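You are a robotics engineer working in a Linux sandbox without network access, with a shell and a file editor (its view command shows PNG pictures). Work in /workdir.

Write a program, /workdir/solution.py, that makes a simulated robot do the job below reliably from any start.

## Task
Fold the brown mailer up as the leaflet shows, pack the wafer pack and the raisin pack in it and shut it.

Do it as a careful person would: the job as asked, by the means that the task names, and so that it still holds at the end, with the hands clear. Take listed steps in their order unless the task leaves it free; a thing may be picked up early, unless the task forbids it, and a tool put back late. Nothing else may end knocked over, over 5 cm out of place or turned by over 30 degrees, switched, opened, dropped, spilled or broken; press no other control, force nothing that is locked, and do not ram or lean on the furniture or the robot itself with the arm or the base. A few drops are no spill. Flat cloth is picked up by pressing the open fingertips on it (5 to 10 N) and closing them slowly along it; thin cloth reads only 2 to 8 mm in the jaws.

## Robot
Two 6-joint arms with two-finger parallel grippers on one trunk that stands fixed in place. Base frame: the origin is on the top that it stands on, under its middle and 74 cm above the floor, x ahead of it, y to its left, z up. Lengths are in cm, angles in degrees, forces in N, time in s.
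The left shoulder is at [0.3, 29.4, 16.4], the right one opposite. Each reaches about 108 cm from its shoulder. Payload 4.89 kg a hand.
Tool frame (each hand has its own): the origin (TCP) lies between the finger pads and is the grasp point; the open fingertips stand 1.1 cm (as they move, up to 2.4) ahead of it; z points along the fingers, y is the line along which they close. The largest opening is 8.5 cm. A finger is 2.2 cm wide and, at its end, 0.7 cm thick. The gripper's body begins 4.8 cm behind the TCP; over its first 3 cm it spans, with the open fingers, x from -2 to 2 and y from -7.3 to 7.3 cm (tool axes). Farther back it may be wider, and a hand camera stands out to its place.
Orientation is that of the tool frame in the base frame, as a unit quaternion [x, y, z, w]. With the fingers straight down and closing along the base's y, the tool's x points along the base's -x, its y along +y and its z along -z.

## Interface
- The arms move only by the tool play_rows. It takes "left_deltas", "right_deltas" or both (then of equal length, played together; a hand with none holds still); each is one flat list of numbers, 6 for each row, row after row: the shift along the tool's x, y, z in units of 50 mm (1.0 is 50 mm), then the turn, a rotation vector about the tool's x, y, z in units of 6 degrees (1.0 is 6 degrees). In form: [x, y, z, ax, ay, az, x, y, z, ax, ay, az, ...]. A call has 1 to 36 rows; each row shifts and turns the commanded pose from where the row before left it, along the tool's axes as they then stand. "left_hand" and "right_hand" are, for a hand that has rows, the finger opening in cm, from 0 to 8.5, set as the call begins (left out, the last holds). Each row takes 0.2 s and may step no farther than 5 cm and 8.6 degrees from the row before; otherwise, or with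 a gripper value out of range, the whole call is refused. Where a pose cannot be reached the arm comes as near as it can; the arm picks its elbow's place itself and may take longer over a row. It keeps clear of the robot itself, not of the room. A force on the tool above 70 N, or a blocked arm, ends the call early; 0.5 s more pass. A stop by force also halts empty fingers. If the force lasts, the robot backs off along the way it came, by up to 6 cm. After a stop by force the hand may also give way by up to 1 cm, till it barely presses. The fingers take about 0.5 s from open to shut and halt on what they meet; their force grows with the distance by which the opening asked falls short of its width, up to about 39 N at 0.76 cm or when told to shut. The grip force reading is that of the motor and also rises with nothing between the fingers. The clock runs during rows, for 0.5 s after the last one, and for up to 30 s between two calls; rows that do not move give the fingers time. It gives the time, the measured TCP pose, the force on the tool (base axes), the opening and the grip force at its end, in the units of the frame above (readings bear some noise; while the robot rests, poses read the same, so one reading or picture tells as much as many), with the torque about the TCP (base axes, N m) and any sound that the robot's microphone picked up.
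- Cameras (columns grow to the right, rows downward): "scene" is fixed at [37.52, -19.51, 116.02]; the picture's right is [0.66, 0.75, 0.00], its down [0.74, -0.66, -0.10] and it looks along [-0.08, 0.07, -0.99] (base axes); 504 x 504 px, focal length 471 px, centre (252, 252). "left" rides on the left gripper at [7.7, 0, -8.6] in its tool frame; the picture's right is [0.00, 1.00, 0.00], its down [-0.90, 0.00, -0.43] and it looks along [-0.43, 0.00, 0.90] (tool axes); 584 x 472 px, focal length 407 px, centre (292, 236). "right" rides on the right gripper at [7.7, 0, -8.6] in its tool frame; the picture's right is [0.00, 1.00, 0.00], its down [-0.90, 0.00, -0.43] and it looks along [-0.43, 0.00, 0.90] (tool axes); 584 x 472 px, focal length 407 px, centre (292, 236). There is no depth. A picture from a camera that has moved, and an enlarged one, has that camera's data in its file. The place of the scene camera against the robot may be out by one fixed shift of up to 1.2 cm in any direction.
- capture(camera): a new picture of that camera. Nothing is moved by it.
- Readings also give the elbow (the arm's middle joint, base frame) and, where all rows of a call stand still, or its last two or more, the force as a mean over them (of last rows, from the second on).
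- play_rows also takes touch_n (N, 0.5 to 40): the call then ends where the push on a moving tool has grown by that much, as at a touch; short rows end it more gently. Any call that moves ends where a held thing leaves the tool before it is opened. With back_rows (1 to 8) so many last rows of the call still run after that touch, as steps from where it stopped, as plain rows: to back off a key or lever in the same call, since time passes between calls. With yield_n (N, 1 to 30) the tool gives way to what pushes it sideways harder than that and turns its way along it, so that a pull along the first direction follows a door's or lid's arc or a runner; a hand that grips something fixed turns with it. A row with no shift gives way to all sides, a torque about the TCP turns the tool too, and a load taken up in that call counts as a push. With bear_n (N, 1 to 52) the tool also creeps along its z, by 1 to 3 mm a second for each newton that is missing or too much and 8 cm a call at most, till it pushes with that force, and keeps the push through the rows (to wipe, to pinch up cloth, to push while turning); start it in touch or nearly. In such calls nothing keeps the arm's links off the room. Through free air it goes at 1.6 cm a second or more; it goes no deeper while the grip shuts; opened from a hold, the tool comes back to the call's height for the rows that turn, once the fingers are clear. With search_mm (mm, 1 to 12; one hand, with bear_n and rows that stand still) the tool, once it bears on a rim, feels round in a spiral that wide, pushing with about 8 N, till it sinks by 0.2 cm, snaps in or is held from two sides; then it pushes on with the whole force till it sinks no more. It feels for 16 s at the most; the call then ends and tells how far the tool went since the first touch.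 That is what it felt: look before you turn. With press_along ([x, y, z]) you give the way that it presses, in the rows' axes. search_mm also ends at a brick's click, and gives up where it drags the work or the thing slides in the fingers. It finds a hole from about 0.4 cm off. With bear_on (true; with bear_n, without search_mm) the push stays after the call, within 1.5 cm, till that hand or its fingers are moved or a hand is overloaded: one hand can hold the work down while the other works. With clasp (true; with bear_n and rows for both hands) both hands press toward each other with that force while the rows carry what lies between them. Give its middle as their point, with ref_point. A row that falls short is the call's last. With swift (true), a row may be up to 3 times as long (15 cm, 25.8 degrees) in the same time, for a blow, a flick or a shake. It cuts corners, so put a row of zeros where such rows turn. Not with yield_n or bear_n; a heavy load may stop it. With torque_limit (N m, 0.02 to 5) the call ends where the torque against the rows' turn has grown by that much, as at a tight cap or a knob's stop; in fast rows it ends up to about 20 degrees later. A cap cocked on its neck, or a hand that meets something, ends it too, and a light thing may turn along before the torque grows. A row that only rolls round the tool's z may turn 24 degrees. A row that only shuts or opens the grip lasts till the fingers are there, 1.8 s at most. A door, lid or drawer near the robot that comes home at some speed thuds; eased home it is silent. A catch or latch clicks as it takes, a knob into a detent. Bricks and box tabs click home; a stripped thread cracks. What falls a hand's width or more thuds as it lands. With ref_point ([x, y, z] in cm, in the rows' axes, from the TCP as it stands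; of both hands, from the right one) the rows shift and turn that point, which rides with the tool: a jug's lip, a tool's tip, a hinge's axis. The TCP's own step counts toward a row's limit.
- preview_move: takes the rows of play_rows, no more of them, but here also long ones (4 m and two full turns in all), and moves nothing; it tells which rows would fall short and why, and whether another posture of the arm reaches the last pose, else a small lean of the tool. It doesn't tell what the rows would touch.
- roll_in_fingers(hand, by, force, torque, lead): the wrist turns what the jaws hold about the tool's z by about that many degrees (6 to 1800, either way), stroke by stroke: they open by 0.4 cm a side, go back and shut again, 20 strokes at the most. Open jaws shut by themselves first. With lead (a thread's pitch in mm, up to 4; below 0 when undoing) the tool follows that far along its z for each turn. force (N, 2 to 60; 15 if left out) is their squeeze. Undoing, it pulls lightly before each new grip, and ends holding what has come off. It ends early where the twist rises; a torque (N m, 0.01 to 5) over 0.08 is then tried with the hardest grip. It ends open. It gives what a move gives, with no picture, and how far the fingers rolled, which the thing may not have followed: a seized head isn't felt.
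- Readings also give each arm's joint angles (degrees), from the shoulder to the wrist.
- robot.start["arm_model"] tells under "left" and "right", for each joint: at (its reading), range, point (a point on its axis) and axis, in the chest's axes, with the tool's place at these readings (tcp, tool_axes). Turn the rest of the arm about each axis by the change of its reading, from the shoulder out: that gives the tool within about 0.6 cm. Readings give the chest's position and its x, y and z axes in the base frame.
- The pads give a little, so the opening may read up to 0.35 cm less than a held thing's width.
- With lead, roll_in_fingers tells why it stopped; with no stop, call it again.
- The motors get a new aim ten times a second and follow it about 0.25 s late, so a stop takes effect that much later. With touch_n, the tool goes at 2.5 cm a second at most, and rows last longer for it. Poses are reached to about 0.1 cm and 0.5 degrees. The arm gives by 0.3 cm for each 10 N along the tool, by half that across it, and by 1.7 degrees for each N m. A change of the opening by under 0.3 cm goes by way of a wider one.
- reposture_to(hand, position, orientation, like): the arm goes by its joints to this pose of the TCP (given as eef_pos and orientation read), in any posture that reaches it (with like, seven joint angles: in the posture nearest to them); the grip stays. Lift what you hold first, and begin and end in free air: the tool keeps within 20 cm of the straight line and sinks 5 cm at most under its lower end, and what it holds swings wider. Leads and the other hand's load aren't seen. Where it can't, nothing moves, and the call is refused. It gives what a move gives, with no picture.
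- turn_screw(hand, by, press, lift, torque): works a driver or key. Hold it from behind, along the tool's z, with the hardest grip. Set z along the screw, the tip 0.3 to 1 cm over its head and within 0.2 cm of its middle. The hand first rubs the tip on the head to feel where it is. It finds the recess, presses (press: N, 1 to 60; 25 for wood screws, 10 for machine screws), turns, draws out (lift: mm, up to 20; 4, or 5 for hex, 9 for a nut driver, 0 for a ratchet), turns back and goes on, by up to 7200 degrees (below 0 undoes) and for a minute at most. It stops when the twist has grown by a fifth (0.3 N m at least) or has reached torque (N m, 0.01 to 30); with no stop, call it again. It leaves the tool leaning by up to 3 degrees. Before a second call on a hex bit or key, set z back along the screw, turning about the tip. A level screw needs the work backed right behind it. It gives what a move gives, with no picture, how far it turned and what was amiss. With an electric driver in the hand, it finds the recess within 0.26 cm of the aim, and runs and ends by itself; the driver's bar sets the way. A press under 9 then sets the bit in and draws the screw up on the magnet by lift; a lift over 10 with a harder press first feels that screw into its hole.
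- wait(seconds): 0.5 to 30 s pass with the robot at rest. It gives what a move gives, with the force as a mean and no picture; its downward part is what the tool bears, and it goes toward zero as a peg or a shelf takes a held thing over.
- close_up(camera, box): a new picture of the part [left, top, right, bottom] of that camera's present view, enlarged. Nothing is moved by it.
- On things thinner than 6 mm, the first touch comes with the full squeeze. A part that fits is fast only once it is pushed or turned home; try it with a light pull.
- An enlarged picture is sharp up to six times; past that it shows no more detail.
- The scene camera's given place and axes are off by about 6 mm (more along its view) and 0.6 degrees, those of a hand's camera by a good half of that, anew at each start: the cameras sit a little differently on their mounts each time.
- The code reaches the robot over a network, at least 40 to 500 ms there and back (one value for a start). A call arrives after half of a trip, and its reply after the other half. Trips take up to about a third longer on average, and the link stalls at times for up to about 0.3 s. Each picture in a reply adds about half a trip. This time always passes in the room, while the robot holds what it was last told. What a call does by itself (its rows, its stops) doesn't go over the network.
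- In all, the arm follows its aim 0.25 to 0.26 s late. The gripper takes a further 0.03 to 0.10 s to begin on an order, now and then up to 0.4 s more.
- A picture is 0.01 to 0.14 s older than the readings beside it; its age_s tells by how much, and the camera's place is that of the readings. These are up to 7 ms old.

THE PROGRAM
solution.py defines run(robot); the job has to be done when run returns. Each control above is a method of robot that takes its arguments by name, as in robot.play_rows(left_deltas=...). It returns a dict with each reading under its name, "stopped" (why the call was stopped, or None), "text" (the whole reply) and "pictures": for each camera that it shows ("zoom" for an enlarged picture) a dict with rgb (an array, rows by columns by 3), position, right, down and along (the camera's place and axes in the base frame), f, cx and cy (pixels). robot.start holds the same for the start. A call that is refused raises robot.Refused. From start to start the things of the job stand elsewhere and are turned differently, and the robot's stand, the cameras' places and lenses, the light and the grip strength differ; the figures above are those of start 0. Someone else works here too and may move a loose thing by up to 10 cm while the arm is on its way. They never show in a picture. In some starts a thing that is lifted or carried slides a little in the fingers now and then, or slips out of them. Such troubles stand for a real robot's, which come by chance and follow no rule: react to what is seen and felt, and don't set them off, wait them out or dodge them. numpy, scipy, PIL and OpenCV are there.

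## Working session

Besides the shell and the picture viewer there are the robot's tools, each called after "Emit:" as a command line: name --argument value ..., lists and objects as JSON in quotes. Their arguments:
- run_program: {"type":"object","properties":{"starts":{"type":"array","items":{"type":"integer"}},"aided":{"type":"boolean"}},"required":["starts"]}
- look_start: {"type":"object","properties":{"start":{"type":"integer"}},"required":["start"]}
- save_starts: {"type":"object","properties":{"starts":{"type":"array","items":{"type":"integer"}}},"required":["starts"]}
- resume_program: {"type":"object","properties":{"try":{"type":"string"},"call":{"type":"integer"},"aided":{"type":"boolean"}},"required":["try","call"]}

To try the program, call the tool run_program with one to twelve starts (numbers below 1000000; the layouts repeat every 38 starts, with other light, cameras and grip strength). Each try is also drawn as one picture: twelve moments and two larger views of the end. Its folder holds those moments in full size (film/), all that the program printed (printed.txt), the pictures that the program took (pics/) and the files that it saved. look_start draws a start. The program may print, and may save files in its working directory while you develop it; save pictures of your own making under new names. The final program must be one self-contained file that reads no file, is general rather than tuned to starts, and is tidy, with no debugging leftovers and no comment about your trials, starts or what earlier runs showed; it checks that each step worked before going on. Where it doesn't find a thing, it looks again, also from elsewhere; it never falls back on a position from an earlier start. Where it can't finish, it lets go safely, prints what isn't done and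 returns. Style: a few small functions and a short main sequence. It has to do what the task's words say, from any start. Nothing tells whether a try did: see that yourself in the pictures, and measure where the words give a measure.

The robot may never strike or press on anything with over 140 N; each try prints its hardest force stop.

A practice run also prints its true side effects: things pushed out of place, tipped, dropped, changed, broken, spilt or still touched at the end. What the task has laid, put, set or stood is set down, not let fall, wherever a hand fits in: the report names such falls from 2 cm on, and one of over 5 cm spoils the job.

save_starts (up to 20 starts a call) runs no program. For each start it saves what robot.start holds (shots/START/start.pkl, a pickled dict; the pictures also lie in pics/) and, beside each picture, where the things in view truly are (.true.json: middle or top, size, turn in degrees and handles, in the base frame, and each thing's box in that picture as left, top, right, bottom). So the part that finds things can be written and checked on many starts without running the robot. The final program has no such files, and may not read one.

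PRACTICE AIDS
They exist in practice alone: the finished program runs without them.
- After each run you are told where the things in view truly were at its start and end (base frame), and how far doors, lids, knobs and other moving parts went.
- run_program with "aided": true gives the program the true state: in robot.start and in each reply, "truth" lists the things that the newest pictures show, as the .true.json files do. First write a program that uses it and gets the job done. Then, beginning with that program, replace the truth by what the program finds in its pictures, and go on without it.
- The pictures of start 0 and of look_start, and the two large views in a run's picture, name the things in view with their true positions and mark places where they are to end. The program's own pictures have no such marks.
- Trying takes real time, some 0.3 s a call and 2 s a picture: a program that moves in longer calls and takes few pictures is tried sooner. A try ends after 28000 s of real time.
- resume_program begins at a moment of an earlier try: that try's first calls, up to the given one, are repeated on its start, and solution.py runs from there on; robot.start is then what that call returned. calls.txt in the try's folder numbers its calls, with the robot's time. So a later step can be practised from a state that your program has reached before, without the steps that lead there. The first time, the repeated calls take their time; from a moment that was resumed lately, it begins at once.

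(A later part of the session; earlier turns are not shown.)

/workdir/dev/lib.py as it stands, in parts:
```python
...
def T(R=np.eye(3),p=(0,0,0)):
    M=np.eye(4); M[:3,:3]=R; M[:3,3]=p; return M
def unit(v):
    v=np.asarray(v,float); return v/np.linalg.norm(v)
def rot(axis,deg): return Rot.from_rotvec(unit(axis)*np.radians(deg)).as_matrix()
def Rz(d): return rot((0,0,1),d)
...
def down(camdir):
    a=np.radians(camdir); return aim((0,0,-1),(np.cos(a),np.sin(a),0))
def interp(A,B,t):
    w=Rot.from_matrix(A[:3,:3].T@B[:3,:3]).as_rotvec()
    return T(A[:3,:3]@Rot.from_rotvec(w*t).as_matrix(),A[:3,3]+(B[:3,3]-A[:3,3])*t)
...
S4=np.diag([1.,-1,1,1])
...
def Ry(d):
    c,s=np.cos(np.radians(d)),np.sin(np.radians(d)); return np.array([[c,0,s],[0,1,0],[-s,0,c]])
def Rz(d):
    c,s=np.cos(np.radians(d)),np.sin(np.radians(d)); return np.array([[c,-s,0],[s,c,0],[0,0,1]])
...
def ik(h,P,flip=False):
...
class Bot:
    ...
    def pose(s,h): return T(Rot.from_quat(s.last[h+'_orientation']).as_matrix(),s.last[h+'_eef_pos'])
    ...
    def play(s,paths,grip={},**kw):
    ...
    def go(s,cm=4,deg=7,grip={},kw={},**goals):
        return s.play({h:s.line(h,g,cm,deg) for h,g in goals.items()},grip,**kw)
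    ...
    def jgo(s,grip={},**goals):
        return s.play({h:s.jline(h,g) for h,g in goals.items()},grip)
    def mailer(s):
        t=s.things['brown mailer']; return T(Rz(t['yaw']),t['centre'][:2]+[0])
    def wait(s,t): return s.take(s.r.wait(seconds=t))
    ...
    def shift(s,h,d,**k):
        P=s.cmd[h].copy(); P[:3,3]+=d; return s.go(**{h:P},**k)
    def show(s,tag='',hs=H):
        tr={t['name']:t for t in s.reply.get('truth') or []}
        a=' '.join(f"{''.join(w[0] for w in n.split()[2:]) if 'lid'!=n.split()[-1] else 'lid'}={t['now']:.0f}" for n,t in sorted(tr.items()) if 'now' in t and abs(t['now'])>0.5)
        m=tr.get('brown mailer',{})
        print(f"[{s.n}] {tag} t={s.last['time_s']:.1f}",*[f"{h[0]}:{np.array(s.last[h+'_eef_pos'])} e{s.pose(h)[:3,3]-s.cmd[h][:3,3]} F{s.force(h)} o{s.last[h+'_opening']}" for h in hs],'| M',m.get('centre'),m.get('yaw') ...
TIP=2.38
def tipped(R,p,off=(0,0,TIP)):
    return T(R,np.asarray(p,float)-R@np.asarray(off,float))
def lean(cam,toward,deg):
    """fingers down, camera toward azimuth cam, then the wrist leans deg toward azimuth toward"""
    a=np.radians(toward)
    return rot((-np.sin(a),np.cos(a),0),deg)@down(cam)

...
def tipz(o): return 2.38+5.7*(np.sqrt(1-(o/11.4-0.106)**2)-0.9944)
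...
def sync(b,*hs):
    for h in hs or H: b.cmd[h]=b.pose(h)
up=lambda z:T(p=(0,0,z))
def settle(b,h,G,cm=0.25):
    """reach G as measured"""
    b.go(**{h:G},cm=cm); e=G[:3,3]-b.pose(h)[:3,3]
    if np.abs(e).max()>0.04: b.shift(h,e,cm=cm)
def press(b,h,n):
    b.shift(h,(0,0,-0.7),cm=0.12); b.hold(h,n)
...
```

```bash
cd /workdir; cat > dev/geo.py <<'E'
import sys; sys.path.insert(0,'/workdir/dev')
from lib import *
import cv2
HZ=0.2
def about(p,axis,deg):
    R=rot(axis,deg); p=np.array(p,float); return T(R,p-R@p)
def mir(P,sx=1,sy=1): return [(sx*x,sy*y) for x,y in P]
def R_(x0,x1,y0,y1): return [(x0,y0),(x1,y0),(x1,y1),(x0,y1)]
EAR=[(9,5.95),(13.75,5.95),(14.1,6.3),(14.1,10.05),(11.7,11.5),(9,11.75)]
WING=[(8.22,12.15),(9.5,12.55),(10.9,13.4),(12.3,14.8),(13.65,16.7),(13.65,20.2),(8.45,22.2),(8.22,22.2)]
PAN={'base':(None,None,None,R_(-9.33,9.33,-5.65,5.65)),
 'fw':('base',(0,-5.65,HZ),(-1,0,0),R_(-9,9,-11.87,-5.65)),
 'bw':('base',(0,5.65,HZ),(1,0,0),R_(-9,9,5.65,11.93)),
 'lid':('bw',(0,11.93,HZ),(1,0,0),R_(-8.3,8.3,11.93,22.89)),
 'tf':('lid',(0,22.89,HZ),(1,0,0),[(-7.95,22.89),(7.95,22.89),(7.95,27),(6.4,28.55),(-6.4,28.55),(-7.95,27)])}
for s,n in ((1,'r'),(-1,'l')):
    ax=(0,-s,0)
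    PAN[n+'fe']=('fw',(9*s,0,HZ),ax,mir(EAR,s,-1)); PAN[n+'be']=('bw',(9*s,0,HZ),ax,mir(EAR,s))
    PAN[n+'lw']=('lid',(8.22*s,0,HZ),ax,mir(WING,s))
    PAN[n+'ow']=('base',(9.33*s,0,HZ),ax,mir(R_(9.33,15.63,-5.78,5.78),s))
    PAN[n+'wt']=(n+'ow',(15.63*s,0,HZ),ax,mir(R_(15.63,16.31,-5.5,5.5),s))
    PAN[n+'iw']=(n+'wt',(16.31*s,0,HZ),ax,mir(R_(16.31,22.4,-5.25,5.25),s))
def frames(a):
    F={'base':np.eye(4)}
    for n,(p,o,ax,_) in PAN.items():
        if p: F[n]=F[p]@about(o,ax,a.get(n,0))
    return F
def sample(P,d=0.25):
    P=np.array(P,np.float32); g=np.stack(np.meshgrid(np.arange(P[:,0].min(),P[:,0].max(),d),np.arange(P[:,1].min(),P[:,1].max(),d)),-1).reshape(-1,2)
    g=g[[cv2.pointPolygonTest(P,(float(x),float(y)),False)>0 for x,y in g]]
    e=np.concatenate([np.linspace(a,b,int(np.linalg.norm(a-b)/0.1)+2) for a,b in zip(P,np.roll(P,-1,0))])
    g=np.vstack([g,e]); return np.c_[g,np.full(len(g),0.18),np.ones(len(g))]
PTS={n:sample(v[3]) for n,v in PAN.items()}
def boxes(o):
    t=tipz(o); h=o/2; W=6.3+o/8.5; B={}
    for s,n in ((1,'+'),(-1,'-')):
        Y=lambda a,b:sorted((s*a,s*b))
        B['pad'+n]=((-1.1,1.1),Y(h,h+0.7),(t-3.7,t))
        B['back'+n]=((-1.1,1.1),Y(h+0.7,h+1.35),(t-4.2,t-0.7))
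        B['knuckle'+n]=((-2,2),Y(h+0.5,h+2.9),(t-6.5,t-4.0))
        B['link'+n]=((-2,2),Y(min(h+0.5,2),max(h+2.9,4.5)),(-4.8,t-5.3))
    B['palm']=((-2,2),(-W,W),(-8.5,-4.6)); B['body']=((-3.5,3.5),(-3.75,3.75),(-16,-8.5))
    B['block']=((-5.7,0),(-2,2),(-11.5,-7.7)); B['cam']=((6.4,9.8),(-1.7,1.7),(-11.3,-7.9)); B['arm']=((0,8),(-0.8,0.8),(-12,-10))
    B['wrist']=((-4.5,4.5),(-4.5,4.5),(-29,-16))
    return B
def clear(G,o,a,skip=()):
    """smallest gap of every panel to the gripper at pose G (mailer frame)"""
    F=frames(a); I=np.linalg.inv(G); B=boxes(o); names=list(B); A=np.array([B[k] for k in names]); c=A.mean(2); hh=(A[:,:,1]-A[:,:,0])/2; out={}
    for n in PAN:
        if n in skip: continue
        P=(PTS[n]@(I@F[n]).T)[:,:3]; d=np.abs(P[None]-c[:,None])-hh[:,None]
        sd=np.linalg.norm(np.maximum(d,0),axis=2)+np.minimum(d.max(2),0); k,i=np.unravel_index(sd.argmin(),sd.shape)
        out[n]=(sd[k,i]-0.15,names[k],(F[n]@PTS[n][i])[:3])
    lo=min(((G@(x,y,z,1))[2],k) for k,b in B.items() for x in b[0] for y in b[1] for z in b[2]); out['table']=(lo[0],lo[1],np.zeros(3))
    return out
def near(G,o,a,lim=1.0,skip=()):
    return ' '.join(f'{n}:{v[0]:.1f}({v[1]})' for n,v in sorted(clear(G,o,a,skip).items(),key=lambda kv:kv[1][0]) if v[0]<lim)
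def draw(a,tools,views=((-60,25),(-90,0.1),(0,0.1),(-90,89.9)),c=(4,0,8),S=9,N=380):
    F=frames(a); polys=[]
    for n,v in PAN.items(): polys.append(((np.c_[v[3],np.full(len(v[3]),0.18),np.ones(len(v[3]))]@F[n].T)[:,:3],(110,160,200)))
    for G,o in tools:
        for k,b in boxes(o).items():
            for ax in range(3):
                for sd in (0,1):
                    u,w=[i for i in range(3) if i!=ax]; P=np.zeros((4,4)); P[:,3]=1; P[:,ax]=b[ax][sd]
                    P[:,u]=[b[u][0],b[u][1],b[u][1],b[u][0]]; P[:,w]=[b[w][0],b[w][0],b[w][1],b[w][1]]; polys.append(((P@G.T)[:,:3],(150,150,150)))
    ims=[]
    for az,el in views:
        d=Rz(az)@Ry(-el)@(1,0,0); r=unit(np.cross((0,0,1),d)); u=np.cross(d,r); im=np.full((N,N,3),255,np.uint8)
        for P,col in sorted(polys,key=lambda p:p[0].mean(0)@d):
            q=np.round(np.c_[N/2+S*(P-c)@r,N/2-S*(P-c)@u]).astype(np.int32); o=im.copy(); cv2.fillPoly(o,[q],col); im=(0.6*o+0.4*im).astype(np.uint8); cv2.polylines(im,[q],True,(0,0,0))
        ims.append(im)
    return np.hstack(ims)
E
cat > /tmp/t.py <<'E'
from geo import *
M=T(Rz(90),(22,0,0)); MB=T(Rz(-90),(22,0,0))
def reach(G):
    out=[]
    for m,h in ((M,'left'),(MB,'right')):
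        q=ik(h,m@G); W=(m@G)@(0,0,-24.2,1)
        out.append(f"{np.round(q).astype(int) if q is not None else None} r{np.hypot(W[0]-6,abs(W[1])-42):.0f}")
    return ' '.join(out)
def touch(R,a,n,p0,d,o=0):
    """slide tip from p0 along d until panel n is touched"""
    p=np.array(p0,float); sk=[k for k in PAN if k!=n]
    for i in range(60):
        g=clear(tipped(R,p),o,a,sk)[n]
        if abs(g[0])<0.01: break
        p+=d*g[0]*0.8
    return p,g
for name,sy in (('rbe',1),('rfe',-1)):
  print(name)
  for e in (0,30,60,90,120,140,155,165):
    a={'fw':82,'bw':82,name:e}
    if sy>0: az=np.interp(e,(0,60,165),(0,-10,-60)); ln=np.interp(e,(0,90,165),(35,25,20)); cam=-90+np.interp(e,(0,165),(0,0))
    else: az=np.interp(e,(0,90,165),(-30,0,20)); ln=np.interp(e,(0,90,165),(20,15,10)); cam=-90
    R=lean(cam,az,ln); F=frames(a)[name]; nrm=F[:3,:3]@(0,0,1); c=(F@(13.0,sy*6.5,0.18,1))[:3]; nrm[2]=0; c[2]=1.0
    p,g=touch(R,a,name,c-nrm*3,nrm); G=tipped(R,p); loc=np.linalg.inv(F)@(*g[2],1)
    print(e,p,g[1],'a,h',np.round([loc[0]-9,abs(loc[1])-5.65],1),near(G,0,a,1.5,(name,'base','row','table')),reach(G))
E
cd dev; PYTHONPATH=. python /tmp/t.py
```

```text
Traceback (most recent call last):
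  File "/tmp/t.py", line 1, in <module>
    from geo import *
  File "/tmp/geo.py", line 6, in <module>
    m=[t for t in T if t['name']=='brown mailer'][0]
      ~~~~~~~~~~~~~~~~~~~~~~~~~~~~~~~~~~~~~~~~~~~^^^
IndexError: list index out of range
```

```bash
cd /workdir; mkdir -p /tmp/w; mv /tmp/t.py /tmp/w/; cd dev; PYTHONPATH=. python /tmp/w/t.py
```

```text
Traceback (most recent call last):
  File "/tmp/w/t.py", line 1, in <module>
    from geo import *
  File "/workdir/dev/geo.py", line 3, in <module>
    import cv2
ModuleNotFoundError: No module named 'cv2'
```

```bash
cd /workdir/dev; echo $PYTHONPATH; PYTHONPATH=$PYTHONPATH:. python /tmp/w/t.py
```

```text
rbe
0 [13.    7.55  1.  ] back+ a,h [4.9 4.5] rlw:-1.2(palm) table:0.6(pad-) rwt:1.4(back-) [   2  -63  173  111   55 -177] r16 [  1  -2 159 158  55   1] r27
30 [13.31  5.23  1.  ] back+ a,h [4.  1.8] rlw:0.0(palm) table:0.6(pad-) rwt:0.9(back-) riw:1.5(back-) [   6  -34  170  137   58 -174] r19 [  4  -6 163 162  59   5] r25
60 [12.33  3.1   1.  ] back+ a,h [4.7 1.5] table:0.6(pad-) [  13  -18  164  148   62 -167] r23 [ 12  -6 164 169  64  15] r24
90 [10.22  1.81  1.  ] knuckle+ a,h [3.4 5.4] table:0.5(pad-) rlw:1.4(block) [  21   -8  155  146   65 -159] r29 [ 26   0 162 182  74  29] r25
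120 [8.18 1.66 1.  ] back+ a,h [4.  1.5] table:0.5(pad-) [  27   -2  148  141   67 -154] r33 [ 38   4 158 184  85  39] r28
140 [6.8  2.21 1.  ] back+ a,h [4.5 1.8] table:0.5(pad-) [  32    1  144  138   69 -150] r36 [ 43   6 153 181  90  43] r31
155 [5.94 2.89 1.  ] pad+ a,h [4.2 1. ] table:0.5(pad-) [  35    2  142  136   71 -147] r37 [ 46   7 150 178  94  45] r33
165 [5.47 3.5  1.  ] pad+ a,h [4.2 1. ] table:0.6(pad-) bw:1.1(pad-) rlw:1.1(block) lid:1.2(block) [  37    3  140  135   72 -145] r38 [ 47   8 148 175  96  46] r34
rfe
0 [13.   -7.85  1.  ] knuckle+ a,h [2.5 5.9] table:0.6(pad-) [  14    0  144  139   71 -167] r35 [ 42 -15 167 172  84  43] r21
30 [13.74 -5.98  1.  ] knuckle+ a,h [3.5 5.4] table:0.7(pad-) rwt:1.0(back-) riw:1.4(back-) [  15   -4  149  144   72 -166] r32 [ 32 -20 166 161  79  34] r22
60 [12.89 -3.42  1.  ] knuckle+ a,h [4.2 5. ] table:0.7(pad-) fw:1.5(link+) rwt:1.5(back-) [  20   -7  153  149   74 -160] r30 [ 29 -15 162 158  77  30] r24
90 [10.94 -1.81  1.  ] knuckle+ a,h [4.4 4.9] table:0.8(pad-) [  27   -5  153  155   77 -152] r30 [ 31  -8 156 156  77  32] r28
120 [ 9.13 -1.12  1.  ] knuckle+ a,h [3.9 5.2] table:0.8(pad-) [  34   -2  151  157   80 -146] r31 [ 34  -4 151 153  78  35] r31
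140 [ 7.3  -1.61  1.  ] knuckle+ a,h [4.4 4.9] table:0.8(pad-) [  38    1  148  158   83 -142] r34 [ 38  -1 148 152  79  39] r33
155 [ 6.08 -2.59  1.  ] knuckle+ a,h [4.4 4.9] table:0.8(pad-) [  39    3  145  157   84 -140] r36 [ 42   0 146 151  80  42] r35
165 [ 5.52 -3.32  1.  ] knuckle+ a,h [4.3 4.9] table:0.8(pad-) fw:1.0(knuckle-) [  40    4  143  156   85 -140] r37 [ 44   1 145 150  81  44] r35
```

```bash
cd /workdir/dev; cat >> geo.py <<'E'
STN=((T(Rz(90),(22,-7,0)),'left'),(T(Rz(-90),(22,7,0)),'right'))
def reach(G,st=STN):
    out=[]
    for m,h in st:
        q=ik(h,m@G); W=(m@G)@(0,0,-24.2,1)
        bad=q is None or (q<LIM[:,0]+3).any() or (q>LIM[:,1]-2).any()
        out.append(f"{np.round(q).astype(int) if q is not None else None} r{np.hypot(W[0]-6,abs(W[1])-42):.0f}{' BAD' if bad else ''}")
    return ' '.join(out)
def touch(R,a,n,p0,d,o=0,off=(0,0,TIP)):
    """slide tip from p0 along d until panel n is touched"""
    p=np.array(p0,float); sk=[k for k in PAN if k!=n]
    for i in range(60):
        g=clear(tipped(R,p,off),o,a,sk)[n]
        if abs(g[0])<0.01: break
        p+=d*g[0]*0.8
    return p,g
E
cat > /tmp/w/t.py <<'E'
import sys; sys.path.insert(0,'/workdir/dev')
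from geo import *
for name,sy in (('rbe',1),('rfe',-1)):
  print(name)
  for e in (-15,0,30,60,90,120,140,155,165):
    a={'fw':82,'bw':82,name:e}
    if sy>0: az=cam=np.interp(e,(0,30,150),(0,0,-80)); ln=np.interp(e,(0,90,165),(35,35,25))
    else: az=np.interp(e,(0,90,160),(-90,0,60)); ln=np.interp(e,(0,90,165),(15,30,20)); cam=-90
    R=lean(cam,az,ln); F=frames(a)[name]; nrm=F[:3,:3]@(0,0,1); c=(F@(12.9,sy*6.5,0.18,1))[:3]; nrm[2]=0; c[2]=1.2
    p,g=touch(R,a,name,c-nrm*3,nrm); G=tipped(R,p); loc=np.linalg.inv(F)@(*g[2],1)
    print(e,p,g[1],'a,h',np.round([loc[0]-9,abs(loc[1])-5.65],1),near(G,0,a,1.5,(name,'base','row','table')),reach(G))
E
python /tmp/w/t.py
```

```text
rbe
-15 [12.14  9.09  1.2 ] back+ a,h [5.1 4.4] rlw:-0.4(block) table:0.6(pad+) [ 36  10 167 199  62 -48] r23 BAD [ 17  11 151 173  57 -70] r33
0 [12.9  7.8  1.2] back+ a,h [4.9 4.5] rlw:0.2(block) table:0.6(pad+) [ 32   7 168 195  61 -53] r22 BAD [ 16   9 153 173  57 -71] r32
30 [13.24  5.31  1.2 ] back+ a,h [4.3 2. ] rlw:0.6(block) table:0.6(pad+) rwt:1.3(pad+) [ 27   5 167 189  59 -58] r23 BAD [ 17   7 156 175  57 -70] r30
60 [12.3  3.2  1.2] back+ a,h [4.5 1.8] table:0.6(pad+) [ 23   1 157 160  55 -86] r29 [ 27  15 161 203  67 -37] r26
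90 [10.42  1.91  1.2 ] back+ a,h [4.8 1.5] rfe:-0.3(palm) table:0.6(pad+) fw:1.0(palm) [  27    6  145  141   56 -106] r36 [ 45  20 157 212  87  -4] r28
120 [8.19 1.77 1.2 ] pad+ a,h [4. 1.] fw:0.3(palm) table:0.6(pad+) [  34   11  133  129   62 -119] r43 [ 57  17 147 193 104  24] r34
140 [6.83 2.33 1.2 ] pad+ a,h [4.2 1. ] table:0.7(pad+) rfe:1.3(cam) fw:1.5(cam) [  39   13  127  124   67 -127] r46 [ 61  17 141 178 109  40] r39
155 [5.99 3.03 1.2 ] pad+ a,h [4.2 1.3] table:0.7(pad+) fw:1.1(cam) rfe:1.2(cam) [  43   15  125  122   69 -130] r48 [ 61  17 137 171 110  48] r42
165 [5.54 3.65 1.2 ] pad+ a,h [4.5 1.3] table:0.7(pad+) fw:1.0(cam) bw:1.0(pad-) rfe:1.1(cam) [  44   14  125  124   70 -128] r48 [ 60  17 135 169 109  47] r42
rfe
-15 [12.36 -8.26  1.2 ] knuckle+ a,h [3.  5.6] fw:0.9(knuckle+) table:0.9(pad+) [  33   13  124  124   82 -147] r48 [ 67   4 143 153 104  66] r37
0 [12.9  -7.48  1.2 ] knuckle+ a,h [3.4 5.5] fw:0.5(link+) table:0.9(pad+) [  33   12  125  125   82 -147] r47 [ 66   3 144 154 104  65] r36
30 [13.57 -5.87  1.2 ] knuckle+ a,h [2.8 5.8] table:0.8(pad-) fw:1.2(link+) [  28    8  132  130   73 -154] r43 [ 60   3 153 173 100  59] r31
60 [12.25 -3.17  1.2 ] back+ a,h [4.2 1.8] table:0.7(pad-) fw:1.1(link+) [  26    4  143  146   65 -154] r37 [ 46   6 158 188  84  48] r28
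90 [ 9.99 -1.91  1.2 ] back+ a,h [5.  1.6] table:0.9(pad-) [  30    8  153  177   64 -146] r31 [ 34   7 156 181  66  38] r29
120 [ 8.19 -1.77  1.2 ] back+ a,h [3.8 1.9] table:0.7(pad-) rlw:0.8(block) [  43   11  150  186   81 -135] r33 [ 36   6 145 156  64  37] r36
140 [ 6.87 -2.28  1.2 ] pad+ a,h [3.8 1.1] rlw:0.3(block) lid:0.4(block) tf:0.7(wrist) table:0.7(pad-) [  50   13  145  181   91 -130] r36 [ 39   8 138 145  67  39] r40
155 [ 6.   -2.99  1.2 ] pad+ a,h [4.  1.4] tf:0.1(wrist) lid:0.6(block) rlw:0.6(block) table:0.7(pad-) [  54   14  140  174   97 -128] r39 [ 43  10 133 138  69  42] r43
165 [ 5.56 -3.55  1.2 ] pad+ a,h [4.2 1.4] tf:0.8(wrist) table:0.8(pad-) fw:1.1(pad-) lid:1.2(block) rlw:1.2(block) [  54   14  138  170   98 -127] r41 [ 45  11 132 137  71  44] r44
```

```bash
cat > /tmp/w/t.py <<'E'
import sys; sys.path.insert(0,'/workdir/dev')
from geo import *
o=4.3
ims=[]
for h1,h2,ln in ((0,45,15),(20,50,20),(45,55,25),(70,60,30),(88,65,35),(90,90,35),(90,110,28),(90,130,15),(90,145,0)):
    a={'fw':85,'bw':85,'rfe':90,'rbe':90,'row':h1,'rwt':h2/2,'riw':h2/2}
    R=lean(-90,0,ln); F=frames(a)['riw']; nrm=F[:3,:3]@(0,0,1); c=(F@(20.0,-0.7,0.18,1))[:3]
    sy=-np.sign(R[0,1]); off=(0,sy*o/2,tipz(o))
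    p,g=touch(R,a,'riw',c-nrm*3,nrm,o,off); G=tipped(R,p,off); loc=np.linalg.inv(F)@(*g[2],1)
    print(h1,h2,ln,p,'outer',(G@(0,-sy*o/2,tipz(o),1))[[0,2]],g[1],'r',np.round(loc[0]-16.31,1),near(G,o,a,1.5,('riw',)),reach(G))
    ims.append(draw(a,[(G,o)],views=((-90,0.1),),c=(12,0,8),S=11,N=300))
cv2.imwrite('/tmp/a.png',np.vstack([np.hstack(ims[i:i+3]) for i in (0,3,6)]))
E
python /tmp/w/t.py
```

```text
0 45 15 [21.08 -0.7   0.86] outer [25.23 -0.25] back+ r 6.1 table:-0.4(pad-) [  17  -14  160  151   76 -163] r25 [ 18 -16 162 150  76  18] r24
20 50 20 [18.42 -0.7   5.78] outer [22.46  4.31] back+ r 5.2  [  18  -23  156  139   71 -161] r26 [ 19 -26 157 139  71  20] r25
45 55 25 [14.21 -0.7   9.09] outer [18.11  7.27] back+ r 5.0  [  23  -22  152  141   67 -155] r27 [ 24 -24 153 141  67  27] r27
70 60 30 [ 9.29 -0.7   9.87] outer [13.02  7.72] pad+ r 4.2  [  29  -13  150  153   64 -147] r30 [ 31 -14 151 154  65  34] r29
88 65 35 [ 5.99 -0.7   8.91] outer [9.52 6.44] pad+ r 3.7 row:-0.2(pad-) rwt:-0.2(pad-) rfe:0.9(pad-) rbe:1.4(pad-) [  32   -4  151  168   61 -143] r31 [ 33  -4 152 169  61  39] r30
90 90 35 [ 5.16 -0.7   9.78] outer [8.68 7.31] pad- r -0.0 rwt:0.0(pad-) row:0.3(pad-) rfe:1.2(pad-) [  33   -4  149  166   61 -141] r32 [ 35  -5 150 167  62  40] r31
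90 110 28 [ 3.99 -0.7   9.24] outer [7.79 7.22] pad- r 0.2 rwt:0.2(pad-) row:0.6(back-) rfe:1.3(pad-) [  39   -2  144  160   69 -138] r35 [ 41  -3 144 160  69  44] r34
90 130 15 [ 3.11 -0.7   7.72] outer [7.26 6.61] back- r -0.0 rwt:-0.0(back-) row:0.6(back-) rfe:1.2(back-) [  46    2  134  147   80 -133] r41 [ 48   1 135 147  80  49] r40
90 145 0 [ 3.03 -0.7   6.16] outer [7.33 6.16] back- r -0.0 rwt:-0.0(back-) row:0.6(back-) rfe:1.0(pad-) rbe:1.5(pad-) [  53    8  124  131   90 -127] r44 [ 54   7 125 132  90  54] r43
```

View /tmp/a.png

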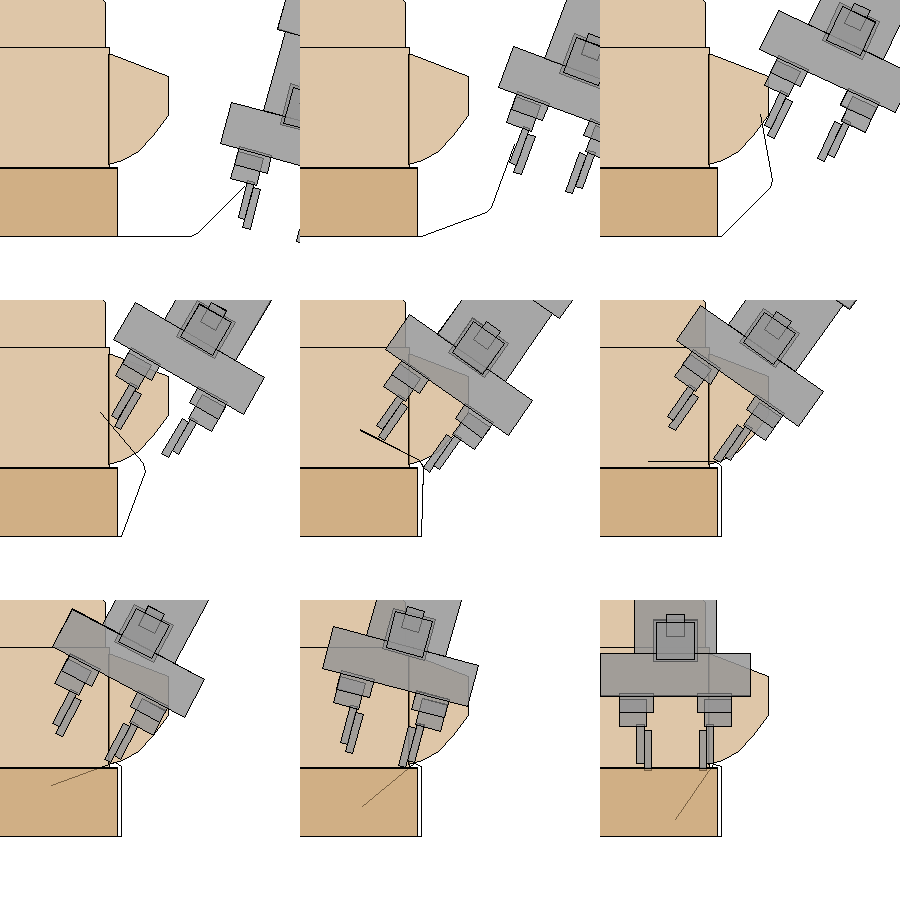

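```bash
cd /workdir; cat > dev/fold.py <<'E'
import sys; sys.path.insert(0,'/workdir/dev')
from lib import *
HZ=0.2
FLIPX=np.diag([-1.,1,1,1])
OTHER={'left':'right','right':'left'}
def side(M,s):
    """maps poses written for the +X side to the base frame"""
    return (lambda G:M@G) if s>0 else (lambda G:M@FLIPX@G@S4)
def finger(cam,toward,deg,p,off=(0,0,TIP)): return tipped(lean(cam,toward,deg),p,off)
def grip(b,h,o,n=2): return b.play({h:[b.cmd[h]]*n},grip={h:o})
def lift(b,h,z=10):
    sync(b,h); b.shift(h,(0,0,z)); sync(b,h)
def hold_down(b,h,G,o=0,n=40,high=12):
    b.jgo(grip={h:o},**{h:up(high)@G}); b.go(**{h:up(0.5)@G}); press(b,h,n)
def edge_lift(b,h,W,length,top,P=0.7,hold=None):
    """W(G): poses in a frame whose origin is on the hinge (table level), flap along +X"""
    off=(-1.1,0,TIP); R=down(0); F=lambda x,z:W(tipped(R,(x,0,z),off))
    b.jgo(grip={h:0},**{h:F(length+1.0,10)}); b.go(**{h:F(length+1.0,0.6)}); settle(b,h,F(length+1.0,0.1),0.15)
    r=b.go(**{h:F(length-1.0,0.1)},cm=0.15,kw=dict(touch_n=4))
    c=(np.linalg.inv(F(0,0))@b.pose(h))[:3,3]; e=c[0]; print('edge at',round(e,2),'z',round(-c[2],2),r['stopped'])
    arc=lambda a:(lambda r,t:F(r*np.cos(np.radians(a))-t*np.sin(np.radians(a)),HZ+r*np.sin(np.radians(a))+t*np.cos(np.radians(a))))(e-np.interp(a,(0,70,110,150),(P,P,0.4,0.25)),-0.12)
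    b.go(**{h:arc(0)},cm=0.2)
    b.play({h:[arc(a) for a in list(np.arange(2,20,3))+list(np.arange(20,top,6))+[top]]})
    return arc
EAR={-1:[(12.9,-9.0,1.2,-90,-90,15),(12.9,-7.5,1.2,-90,-90,15),(13.4,-5.8,1.2,-90,-60,20),(12.25,-3.2,1.2,-90,-30,25),(10,-1.9,1.2,-90,0,30),(8.2,-1.8,1.2,-90,26,26),(6.9,-2.3,1.2,-90,43,22),(6,-3,1.2,-90,55,19),(5.55,-3.55,1.2,-90,60,18)]}
def ear(b,h,W,sy):
    K=[W(finger(c,a,l,(x,y,z))) for x,y,z,c,a,l in EAR[sy]]
    b.jgo(grip={h:0},**{h:up(10)@K[0]}); b.go(**{h:K[0]})
    for i,k in enumerate(K[1:]): b.go(**{h:k},cm=0.8); b.show(f'ear{i}',[h])
    b.go(**{h:[K[-2],K[-3],K[-4],K[-5]]},cm=1); b.shift(h,(0,0,9)); b.show('ear done',[h])
def jaw(x,z,ln,o,y=-0.7):
    """inner fingertip at (x,z)"""
    return tipped(lean(-90,0,ln),(x,y,z),(0,o/2*-np.sign(down(-90)[0,1]),tipz(o)))
E
cat > solution.py <<'E'
import sys; sys.path.insert(0,'/workdir/dev')
from fold import *
def run(robot):
    b=Bot(robot); M=b.mailer(); b.show('start')
    lift(b,'right'); b.shift('left',(0,0,12)); sync(b)
    b.jgo(left=T(down(90),(35,30,25)))
    G=lambda M,z:M@tipped(down(180),(-3,-5.8,z))
    b.jgo(right=G(M,10),grip={'right':4}); b.go(right=G(M,3)); grip(b,'right',0,3)
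    b.go(right=G(T(Rz(90),(22,-1,0)),3),cm=1.5); grip(b,'right',4); b.shift('right',(0,0,9)); b.show('carried')
    M=b.mailer(); W=side(M,1)
    hold_down(b,'right',W(finger(-90,180,25,(-6.5,-1,0.55)))); b.show('held')
    ear(b,'left',W,-1)
    robot.capture(camera='scene')
    edge_lift(b,'left',lambda G:W(T(p=(16,0,0))@G),6.2,85); b.show('inner up')
    b.shift('left',(0,0,2)); b.show('free')
E
```

```text
(no output)
```

Emit:
resume_program --try "runs/027_start1" --call 34 --aided true

```text
start 1: the program ran to its end; ended at 120 s after 34 calls; force stops 0; side effects: mailer is still touched; picture: runs/033_start1/film.png
truly, at the start (base frame, cm): brown mailer middle [21.0, 3.2, 0.2], turned 86.0 degrees; wafer pack middle [19.1, -32.2, 0.9], turned 162.0 degrees; brown mailer inside top [20.6, 3.2, 0.3], turned 86.0 degrees; raisin pack middle [12.1, 28.7, 0.9], turned 75.0 degrees; brown mailer left front ear middle [28.7, -9.0, 0.2], turned to -0.0 degrees (shut 90.0, open 0.0)
truly, at the end (base frame, cm): brown mailer middle [22.1, -1.2, 0.2], turned 90.0 degrees; wafer pack middle [19.1, -32.2, 0.9], turned 162.0 degrees; brown mailer inside top [21.7, -1.2, 0.3], turned 90.0 degrees; raisin pack middle [12.1, 28.7, 0.9], turned 75.0 degrees; brown mailer left outer wall middle [22.1, -13.7, 0.2], turned to 0.1 degrees (shut 90.0, open 0.0); brown mailer left front ear middle [29.0, -12.7, 2.9], turned to -7.3 degrees (shut 90.0, open 0.0); brown mailer left wall top middle [22.1, -17.2, 0.2], turned to -0.0 degrees (shut 90.0, open 0.0); brown mailer front wall middle [28.8, -1.2, 3.1], turned to 70.7 degrees (shut 90.0, open 0.0); brown mailer right inner wall middle [22.2, 18.2, 0.2], turned to 0.0 degrees (shut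 90.0, open 0.0); brown mailer right wall top middle [22.2, 14.8, 0.2], turned to 0.0 degrees (shut 90.0, open 0.0); brown mailer left back ear middle [13.4, -12.6, 0.2], turned to 0.2 degrees (shut 90.0, open 0.0); brown mailer right outer wall middle [22.2, 11.3, 0.2], turned to 0.0 degrees (shut 90.0, open 0.0); brown mailer right front ear middle [26.5, 8.1, 3.8], turned to 82.6 degrees (shut 90.0, open 0.0); brown mailer left inner wall middle [22.1, -20.6, 0.2], turned to -0.0 degrees (shut 90.0, open 0.0); brown mailer back wall middle [13.3, -1.1, 0.2], turned to 0.0 degrees (shut 90.0, open 0.0); brown mailer right back ear middle [13.5, 10.3, 0.2], turned to 0.1 degrees (shut 90.0, open 0.0)
truly, parts that move: brown mailer left front ear turns from 90 (shut) to 0 (open) degrees: -0 at the start, -7.4 to -0 on the way, -7.3 at the end; brown mailer back wall turns from 90 (shut) to 0 (open) degrees: -0 at the start, -0 to -0 on the way, 0 at the end; brown mailer left back ear turns from 90 (shut) to 0 (open) degrees: 0.2 at the start, 0.2 to 0.2 on the way, 0.2 at the end; brown mailer lid turns from 90 (shut) to 0 (open) degrees: 0.1 at the start, 0 to 0.1 on the way, 0 at the end; brown mailer front wall turns from 90 (shut) to 0 (open) degrees: 78.4 at the start, 70.7 to 90 on the way, 70.7 at the end; brown mailer left outer wall turns from 90 (shut) to 0 (open) degrees: 0 at the start, 0 to 0.1 on the way, 0.1 at the end; brown mailer right front ear turns from 90 (shut) to 0 (open) degrees: -7.4 at the start, -7.4 to 161.7 on the way, 82.6 at the end; brown mailer left lid wing turns from 90 (shut) to 0 (open) degrees: 0.3 at the start, 0.3 to 0.3 on the way, 0.3 at the end
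[0] start t=64.7 l:[30.1   6.59 13.07] e[0. 0. 0.] F[-0.8 -0.5  0.4] o0.0 r:[13.56  1.32  1.53] e[0. 0. 0.] F[-3.7 -6.4 39.9] o8.57 | M [20.9, 3.3, 0.2] 86.0 0 fw=78 lfe=-7 rfe=-7
[9] carried t=78.1 l:[35.   29.97 25.15] e[ 0.   -0.03  0.15] F[-0.5  0.  -0.5] o0.0 r:[27.68 -4.05 14.36] e[-0.12 -0.05 -0.02] F[0.1 0.2 0. ] o3.99 | M [22.1, -1.2, 0.2] 90.0 0 fw=78 lfe=-7 rfe=-7
[13] held t=85.9 l:[34.99 29.99 25.16] e[-0.01 -0.01  0.16] F[0.9 0.5 0.7] o0.0 r:[23.06 -8.77  2.45] e[0. 0. 0.] F[-6.2 -4.  38.8] o0.0 | M [22.1, -1.2, 0.2] 90.0 0 fw=78 lfe=-7 rfe=-7
[16] ear0 t=91.3 l:[29.97 11.59  3.56] e[-0.25 -0.11  0.06] F[-0.7 -0.2 -0.5] o0.0 | M [22.1, -1.2, 0.2] 90.0 0 fw=78 lfe=-7 rfe=-1
[17] ear1 t=92.5 l:[28.42 12.46  3.45] e[-0.18 -0.15  0.01] F[0.7 1.7 0. ] o0.0 | M [22.1, -1.2, 0.2] 90.0 0 fw=79 lfe=-7 rfe=22
[18] ear2 t=93.9 l:[25.57 11.73  3.42] e[-0.23 -0.19  0.06] F[ 0.4  0.5 -0.1] o0.0 | M [22.1, -1.2, 0.2] 90.0 0 fw=81 lfe=-7 rfe=58
[19] ear3 t=95.3 l:[23.81  9.88  3.32] e[-0.19 -0.11  0.06] F[-0.3  1.  -0.4] o0.0 | M [22.1, -1.2, 0.2] 90.0 0 fw=80 lfe=-7 rfe=88
   ! left hand out of reach, approached as far as the arm can: row 1 (row 1: the arm would meet the robot's body; short by 0.5 cm and 3.0 degrees)
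[20] ear4 t=96.1 l:[23.74  9.71  3.38] e[0. 0. 0.] F[-0.1  1.7  0.2] o0.0 | M [22.1, -1.2, 0.2] 90.0 0 fw=79 lfe=-7 rfe=91
[21] ear5 t=97.7 l:[23.87  6.3   3.38] e[ 0.08 -0.05 -0.03] F[-0.2  0.8 -0.2] o0.0 | M [22.1, -1.2, 0.2] 90.0 0 fw=76 lfe=-7 rfe=138
[22] ear6 t=98.7 l:[24.43  5.19  3.35] e[-0.04 -0.05 -0.1 ] F[-0.3 -0.6  0.9] o0.0 | M [22.1, -1.2, 0.2] 90.0 0 fw=73 lfe=-7 rfe=152
[23] ear7 t=99.5 l:[25.09  4.67  3.48] e[ 0.08 -0.05  0.02] F[-0.1 -0.4 -0.4] o0.0 | M [22.1, -1.2, 0.2] 90.0 0 fw=71 lfe=-7 rfe=162
[25] ear done t=103.0 l:[23.97  9.99 12.36] e[-0.03  0.    0.1 ] F[-0.8 -0.2  0.2] o0.0 | M [22.1, -1.2, 0.2] 90.0 0 fw=71 lfe=-7 rfe=83
edge at 5.18 z 0.64 None
[32] inner up t=119.1 l:[22.14 16.5   7.66] e[0.04 0.08 0.52] F[0.6 0.4 1.1] o0.0 r:[23.12 -8.75  2.43] e[ 0.06  0.02 -0.02] F[-2.5 -1.5 39. ] o0.0 | M [22.1, -1.2, 0.2] 90.0 0 fw=71 lfe=-7 rfe=83
[33] free t=119.9 l:[22.1  16.54  9.64] e[0.   0.12 0.5 ] F[-0.4  0.2 -0.2] o0.0 r:[23.12 -8.75  2.43] e[ 0.06  0.02 -0.02] F[-2.2 -1.2 37.6] o0.0 | M [22.1, -1.2, 0.2] 90.0 0 fw=71 lfe=-7 rfe=83
```

```bash
cd /workdir; tail -12 runs/033_start1/calls.txt; python - <<'E'
import re
s=open('dev/lib.py').read()
s=s.replace('''    b.go(**{h:G},cm=cm); e=G[:3,3]-b.pose(h)[:3,3]
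    if np.abs(e).max()>0.04: b.shift(h,e,cm=cm)''','''    b.go(**{h:G},cm=cm); sync(b,h); e=G[:3,3]-b.pose(h)[:3,3]
    if np.abs(e).max()>0.04: b.go(**{h:G},cm=cm)''')
open('dev/lib.py','w').write(s)
s=open('dev/fold.py').read()
s=s.replace("b.go(**{h:F(length+1.0,0.6)}); settle","b.go(**{h:F(length+1.0,1.0)}); sync(b,h); settle")
open('dev/fold.py','w').write(s)
E
cat > solution.py <<'E'
import sys; sys.path.insert(0,'/workdir/dev')
from fold import *
def run(robot):
    b=Bot(robot); b.wait(0.5); M=T(Rz(90),(22.1,-1.2,0)); W=side(M,1); h='left'
    edge_lift(b,'left',lambda G:W(T(p=(16,0,0))@G),6.2,85); b.show('inner up')
    b.shift(h,(0,1.5,0.5)); b.shift(h,(0,4,0)); b.show('free')
    o=5; b.go(left=W(jaw(23.5,7,10,o)),grip={h:o}); b.go(left=W(jaw(23.5,2,10,o))); b.show('ready',[h])
    for k in ((21,2.0,12),(18.4,5.8,20),(14.2,9.1,25),(9.3,9.9,30),(6.4,8.7,35),(5.8,6.85,35),(5.2,5.2,25),(4.9,4.0,15)):
        b.go(left=W(jaw(*k,o)),cm=0.8); b.show(str(k),[h])
    robot.capture(camera='left')
E
```

```text
57 99.5 s play_rows
58 101.7 s play_rows
59 103.0 s play_rows
60 103.1 s capture
61 106.3 s play_rows
62 107.5 s play_rows
63 108.9 s play_rows
64 110.1 s play_rows
65 113.5 s play_rows
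66 114.9 s play_rows
67 119.1 s play_rows
68 119.9 s play_rows
```

Emit:
resume_program --try "runs/033_start1" --call 59 --aided true

```text
start 1: the program ran to its end; ended at 137 s after 21 calls; force stops 0; side effects: mailer is still touched; picture: runs/034_start1/film.png
truly, at the start (base frame, cm): brown mailer middle [21.0, 3.2, 0.2], turned 86.0 degrees; wafer pack middle [19.1, -32.2, 0.9], turned 162.0 degrees; brown mailer inside top [20.6, 3.2, 0.3], turned 86.0 degrees; raisin pack middle [12.1, 28.7, 0.9], turned 75.0 degrees; brown mailer left front ear middle [28.7, -9.0, 0.2], turned to -0.0 degrees (shut 90.0, open 0.0)
truly, at the end (base frame, cm): brown mailer middle [22.1, -1.3, 0.2], turned 90.0 degrees; wafer pack middle [19.1, -32.2, 0.9], turned 162.0 degrees; brown mailer inside top [21.7, -1.3, 0.3], turned 90.0 degrees; brown mailer right front ear middle [26.3, 8.0, 3.8], turned to 82.5 degrees (shut 90.0, open 0.0); brown mailer left outer wall middle [22.2, -13.8, 0.2], turned to 0.1 degrees (shut 90.0, open 0.0); brown mailer right outer wall middle [22.0, 11.2, 0.2], turned to -0.0 degrees (shut 90.0, open 0.0); brown mailer left front ear middle [29.1, -12.7, 2.9], turned to -7.3 degrees (shut 90.0, open 0.0); brown mailer left wall top middle [22.2, -17.3, 0.2], turned to -0.0 degrees (shut 90.0, open 0.0); brown mailer front wall middle [28.8, -1.3, 3.1], turned to 70.7 degrees (shut 90.0, open 0.0); brown mailer right wall top middle [22.0, 14.7, 0.2], turned to 0.5 degrees (shut 90.0, open 0.0); brown mailer left back ear middle [13.5, -12.9, 0.2], turned to 0.2 degrees (shut 90.0, open 0.0); brown mailer right back ear middle [13.4, 10.1, 0.2], turned to 0.1 degrees (shut 90.0, open 0.0); brown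 mailer right inner wall middle [22.0, 17.5, 2.1], turned to 37.3 degrees (shut 90.0, open 0.0); brown mailer left inner wall middle [22.2, -20.7, 0.2], turned to -0.0 degrees (shut 90.0, open 0.0); brown mailer back wall middle [13.3, -1.4, 0.2], turned to 0.1 degrees (shut 90.0, open 0.0); brown mailer left lid wing middle [4.7, -11.9, 0.2], turned to 0.3 degrees (shut 90.0, open 0.0)
truly, parts that move: brown mailer left front ear turns from 90 (shut) to 0 (open) degrees: -0 at the start, -7.4 to -0 on the way, -7.3 at the end; brown mailer back wall turns from 90 (shut) to 0 (open) degrees: -0 at the start, -0 to 0.1 on the way, 0.1 at the end; brown mailer left back ear turns from 90 (shut) to 0 (open) degrees: 0.2 at the start, 0.2 to 0.2 on the way, 0.2 at the end; brown mailer lid turns from 90 (shut) to 0 (open) degrees: 0.1 at the start, 0 to 0.1 on the way, 0 at the end; brown mailer front wall turns from 90 (shut) to 0 (open) degrees: 78.4 at the start, 70.7 to 90 on the way, 70.7 at the end; brown mailer left outer wall turns from 90 (shut) to 0 (open) degrees: 0 at the start, 0 to 0.1 on the way, 0.1 at the end; brown mailer right front ear turns from 90 (shut) to 0 (open) degrees: -7.4 at the start, -7.4 to 161.7 on the way, 82.5 at the end; brown mailer left lid wing turns from 90 (shut) to 0 (open) degrees: 0.3 at the start, 0.3 to 0.3 on the way, 0.3 at the end
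ed in row 8 (left hand): the force on the tool changed by as much as was asked; the commanded pose now lies on the row's line, as far along as the tool got
[7] inner up t=119.3 l:[22.01 16.57  8.65] e[-0.09  0.04  0.27] F[-1.2  1.4  6.1] o0.0 r:[23.12 -8.9   2.45] e[ 0.02 -0.16  0.  ] F[-3.4 -7.9 39.9] o0.0 | M [22.1, -1.4, 0.2] 90.0 0 fw=71 lfe=-7 rfe=82 riw=80 rwt=5
[9] free t=120.9 l:[22.05 22.16  8.87] e[-0.05  0.13 -0.01] F[-0.7  0.5 -0.2] o0.0 r:[23.12 -8.89  2.45] e[ 0.02 -0.15  0.  ] F[-3.2 -8.3 39.7] o0.0 | M [22.1, -1.4, 0.2] 90.0 0 fw=71 lfe=-7 rfe=82 riw=37
   ! left hand out of reach, approached as far as the arm can: row 13 (row 13: joint 6 at its end (1 is at the shoulder); short by 0.3 cm and 5.0 degrees)
   ! left hand out of reach, approached as far as the arm can: row 1 (row 1: joint 6 at its end (1 is at the shoulder); short by 1.7 cm and 2.0 degrees)
[11] ready t=124.9 l:[22.77 24.71  7.81] e[0. 0. 0.] F[-0.8 -1.  -0.4] o5.05 | M [22.1, -1.3, 0.2] 90.0 0 fw=71 lfe=-7 rfe=82 riw=37
   ! left hand out of reach, approached as far as the arm can: row 3 (row 3: the arm would meet the robot's body; short by 0.8 cm and 1.0 degrees)
[12] (21, 2.0, 12) t=126.1 l:[22.74 24.04  6.59] e[0. 0. 0.] F[0.7 0.  0.7] o5.05 | M [22.1, -1.3, 0.2] 90.0 0 fw=71 lfe=-7 rfe=82 riw=37
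   ! left hand out of reach, approached as far as the arm can: row 2 (row 2: the arm would meet the robot's body; short by 0.7 cm and 2.0 degrees)
[13] (18.4, 5.8, 20) t=127.1 l:[22.71 23.55  6.6 ] e[0. 0. 0.] F[-0.7  0.6  0.2] o5.05 | M [22.1, -1.3, 0.2] 90.0 0 fw=71 lfe=-7 rfe=82 riw=37
[14] (14.2, 9.1, 25) t=129.9 l:[22.75 16.08  9.94] e[-0.05 -0.07  0.  ] F[ 0.4 -0.2  0.3] o5.05 | M [22.1, -1.3, 0.2] 90.0 0 fw=71 lfe=-7 rfe=82 riw=37
[15] (9.3, 9.9, 30) t=131.9 l:[22.72 11.23 10.5 ] e[-0.08 -0.08  0.04] F[ 0.1 -0.9 -0.1] o5.05 | M [22.1, -1.3, 0.2] 90.0 0 fw=71 lfe=-7 rfe=82 riw=37
[16] (6.4, 8.7, 35) t=133.5 l:[22.79  8.43  8.99] e[-0.01 -0.02  0.01] F[-0.3 -0.1  0.8] o5.05 | M [22.1, -1.3, 0.2] 90.0 0 fw=71 lfe=-7 rfe=82 riw=37
[17] (5.8, 6.85, 35) t=134.7 l:[22.82  7.8   7.17] e[ 0.02 -0.05  0.04] F[-0.6  0.2 -0.8] o5.05 | M [22.1, -1.3, 0.2] 90.0 0 fw=71 lfe=-7 rfe=82 riw=37
[18] (5.2, 5.2, 25) t=135.7 l:[22.73  7.08  6.1 ] e[-0.07 -0.07  0.06] F[-0.4 -0.2  0.3] o5.05 | M [22.1, -1.3, 0.2] 90.0 0 fw=71 lfe=-7 rfe=82 riw=37
[19] (4.9, 4.0, 15) t=136.8 l:[22.69  6.74  5.34] e[-0.11  0.08 -0.03] F[ 0.5 -0.2  1. ] o5.05 | M [22.1, -1.3, 0.2] 90.0 0 fw=71 lfe=-7 rfe=82 riw=37
```

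```bash
cd /workdir; cat > solution.py <<'E'
import sys; sys.path.insert(0,'/workdir/dev')
from fold import *
def run(robot):
    b=Bot(robot); M=b.mailer(); b.show('start')
    lift(b,'right'); b.shift('left',(0,0,12)); sync(b)
    b.jgo(left=T(down(90),(35,30,25)))
    G=lambda M,z:M@tipped(down(180),(-3,-5.8,z))
    b.jgo(right=G(M,10),grip={'right':4}); b.go(right=G(M,3)); grip(b,'right',0,3)
    b.go(right=G(T(Rz(90),(24,-6.5,0)),3),cm=1.5); grip(b,'right',4); b.shift('right',(0,0,9)); b.show('carried')
    M=b.mailer(); W=side(M,1); h='left'
    hold_down(b,'right',W(finger(-90,180,25,(-6.5,-1,0.55)))); b.show('held')
    ear(b,'left',W,-1)
    edge_lift(b,'left',lambda G:W(T(p=(16.31,0,0))@G),6.0,95); b.show('inner up')
    b.shift(h,(0,1.5,0.5)); b.shift(h,(0,5,0)); b.show('free')
    o=5; b.go(left=W(jaw(23.5,7,10,o)),grip={h:o}); b.go(left=W(jaw(23.5,2,10,o))); b.show('ready',[h])
    for k in ((21,2.0,12),(18.4,5.8,20),(14.2,9.1,25),(9.3,9.9,30),(6.4,8.7,35),(5.8,6.85,35),(5.2,5.2,25),(4.9,4.0,15)):
        b.go(left=W(jaw(*k,o)),cm=0.8); b.show(str(k),[h])
    robot.capture(camera='left')
E
```

```text
(no output)
```

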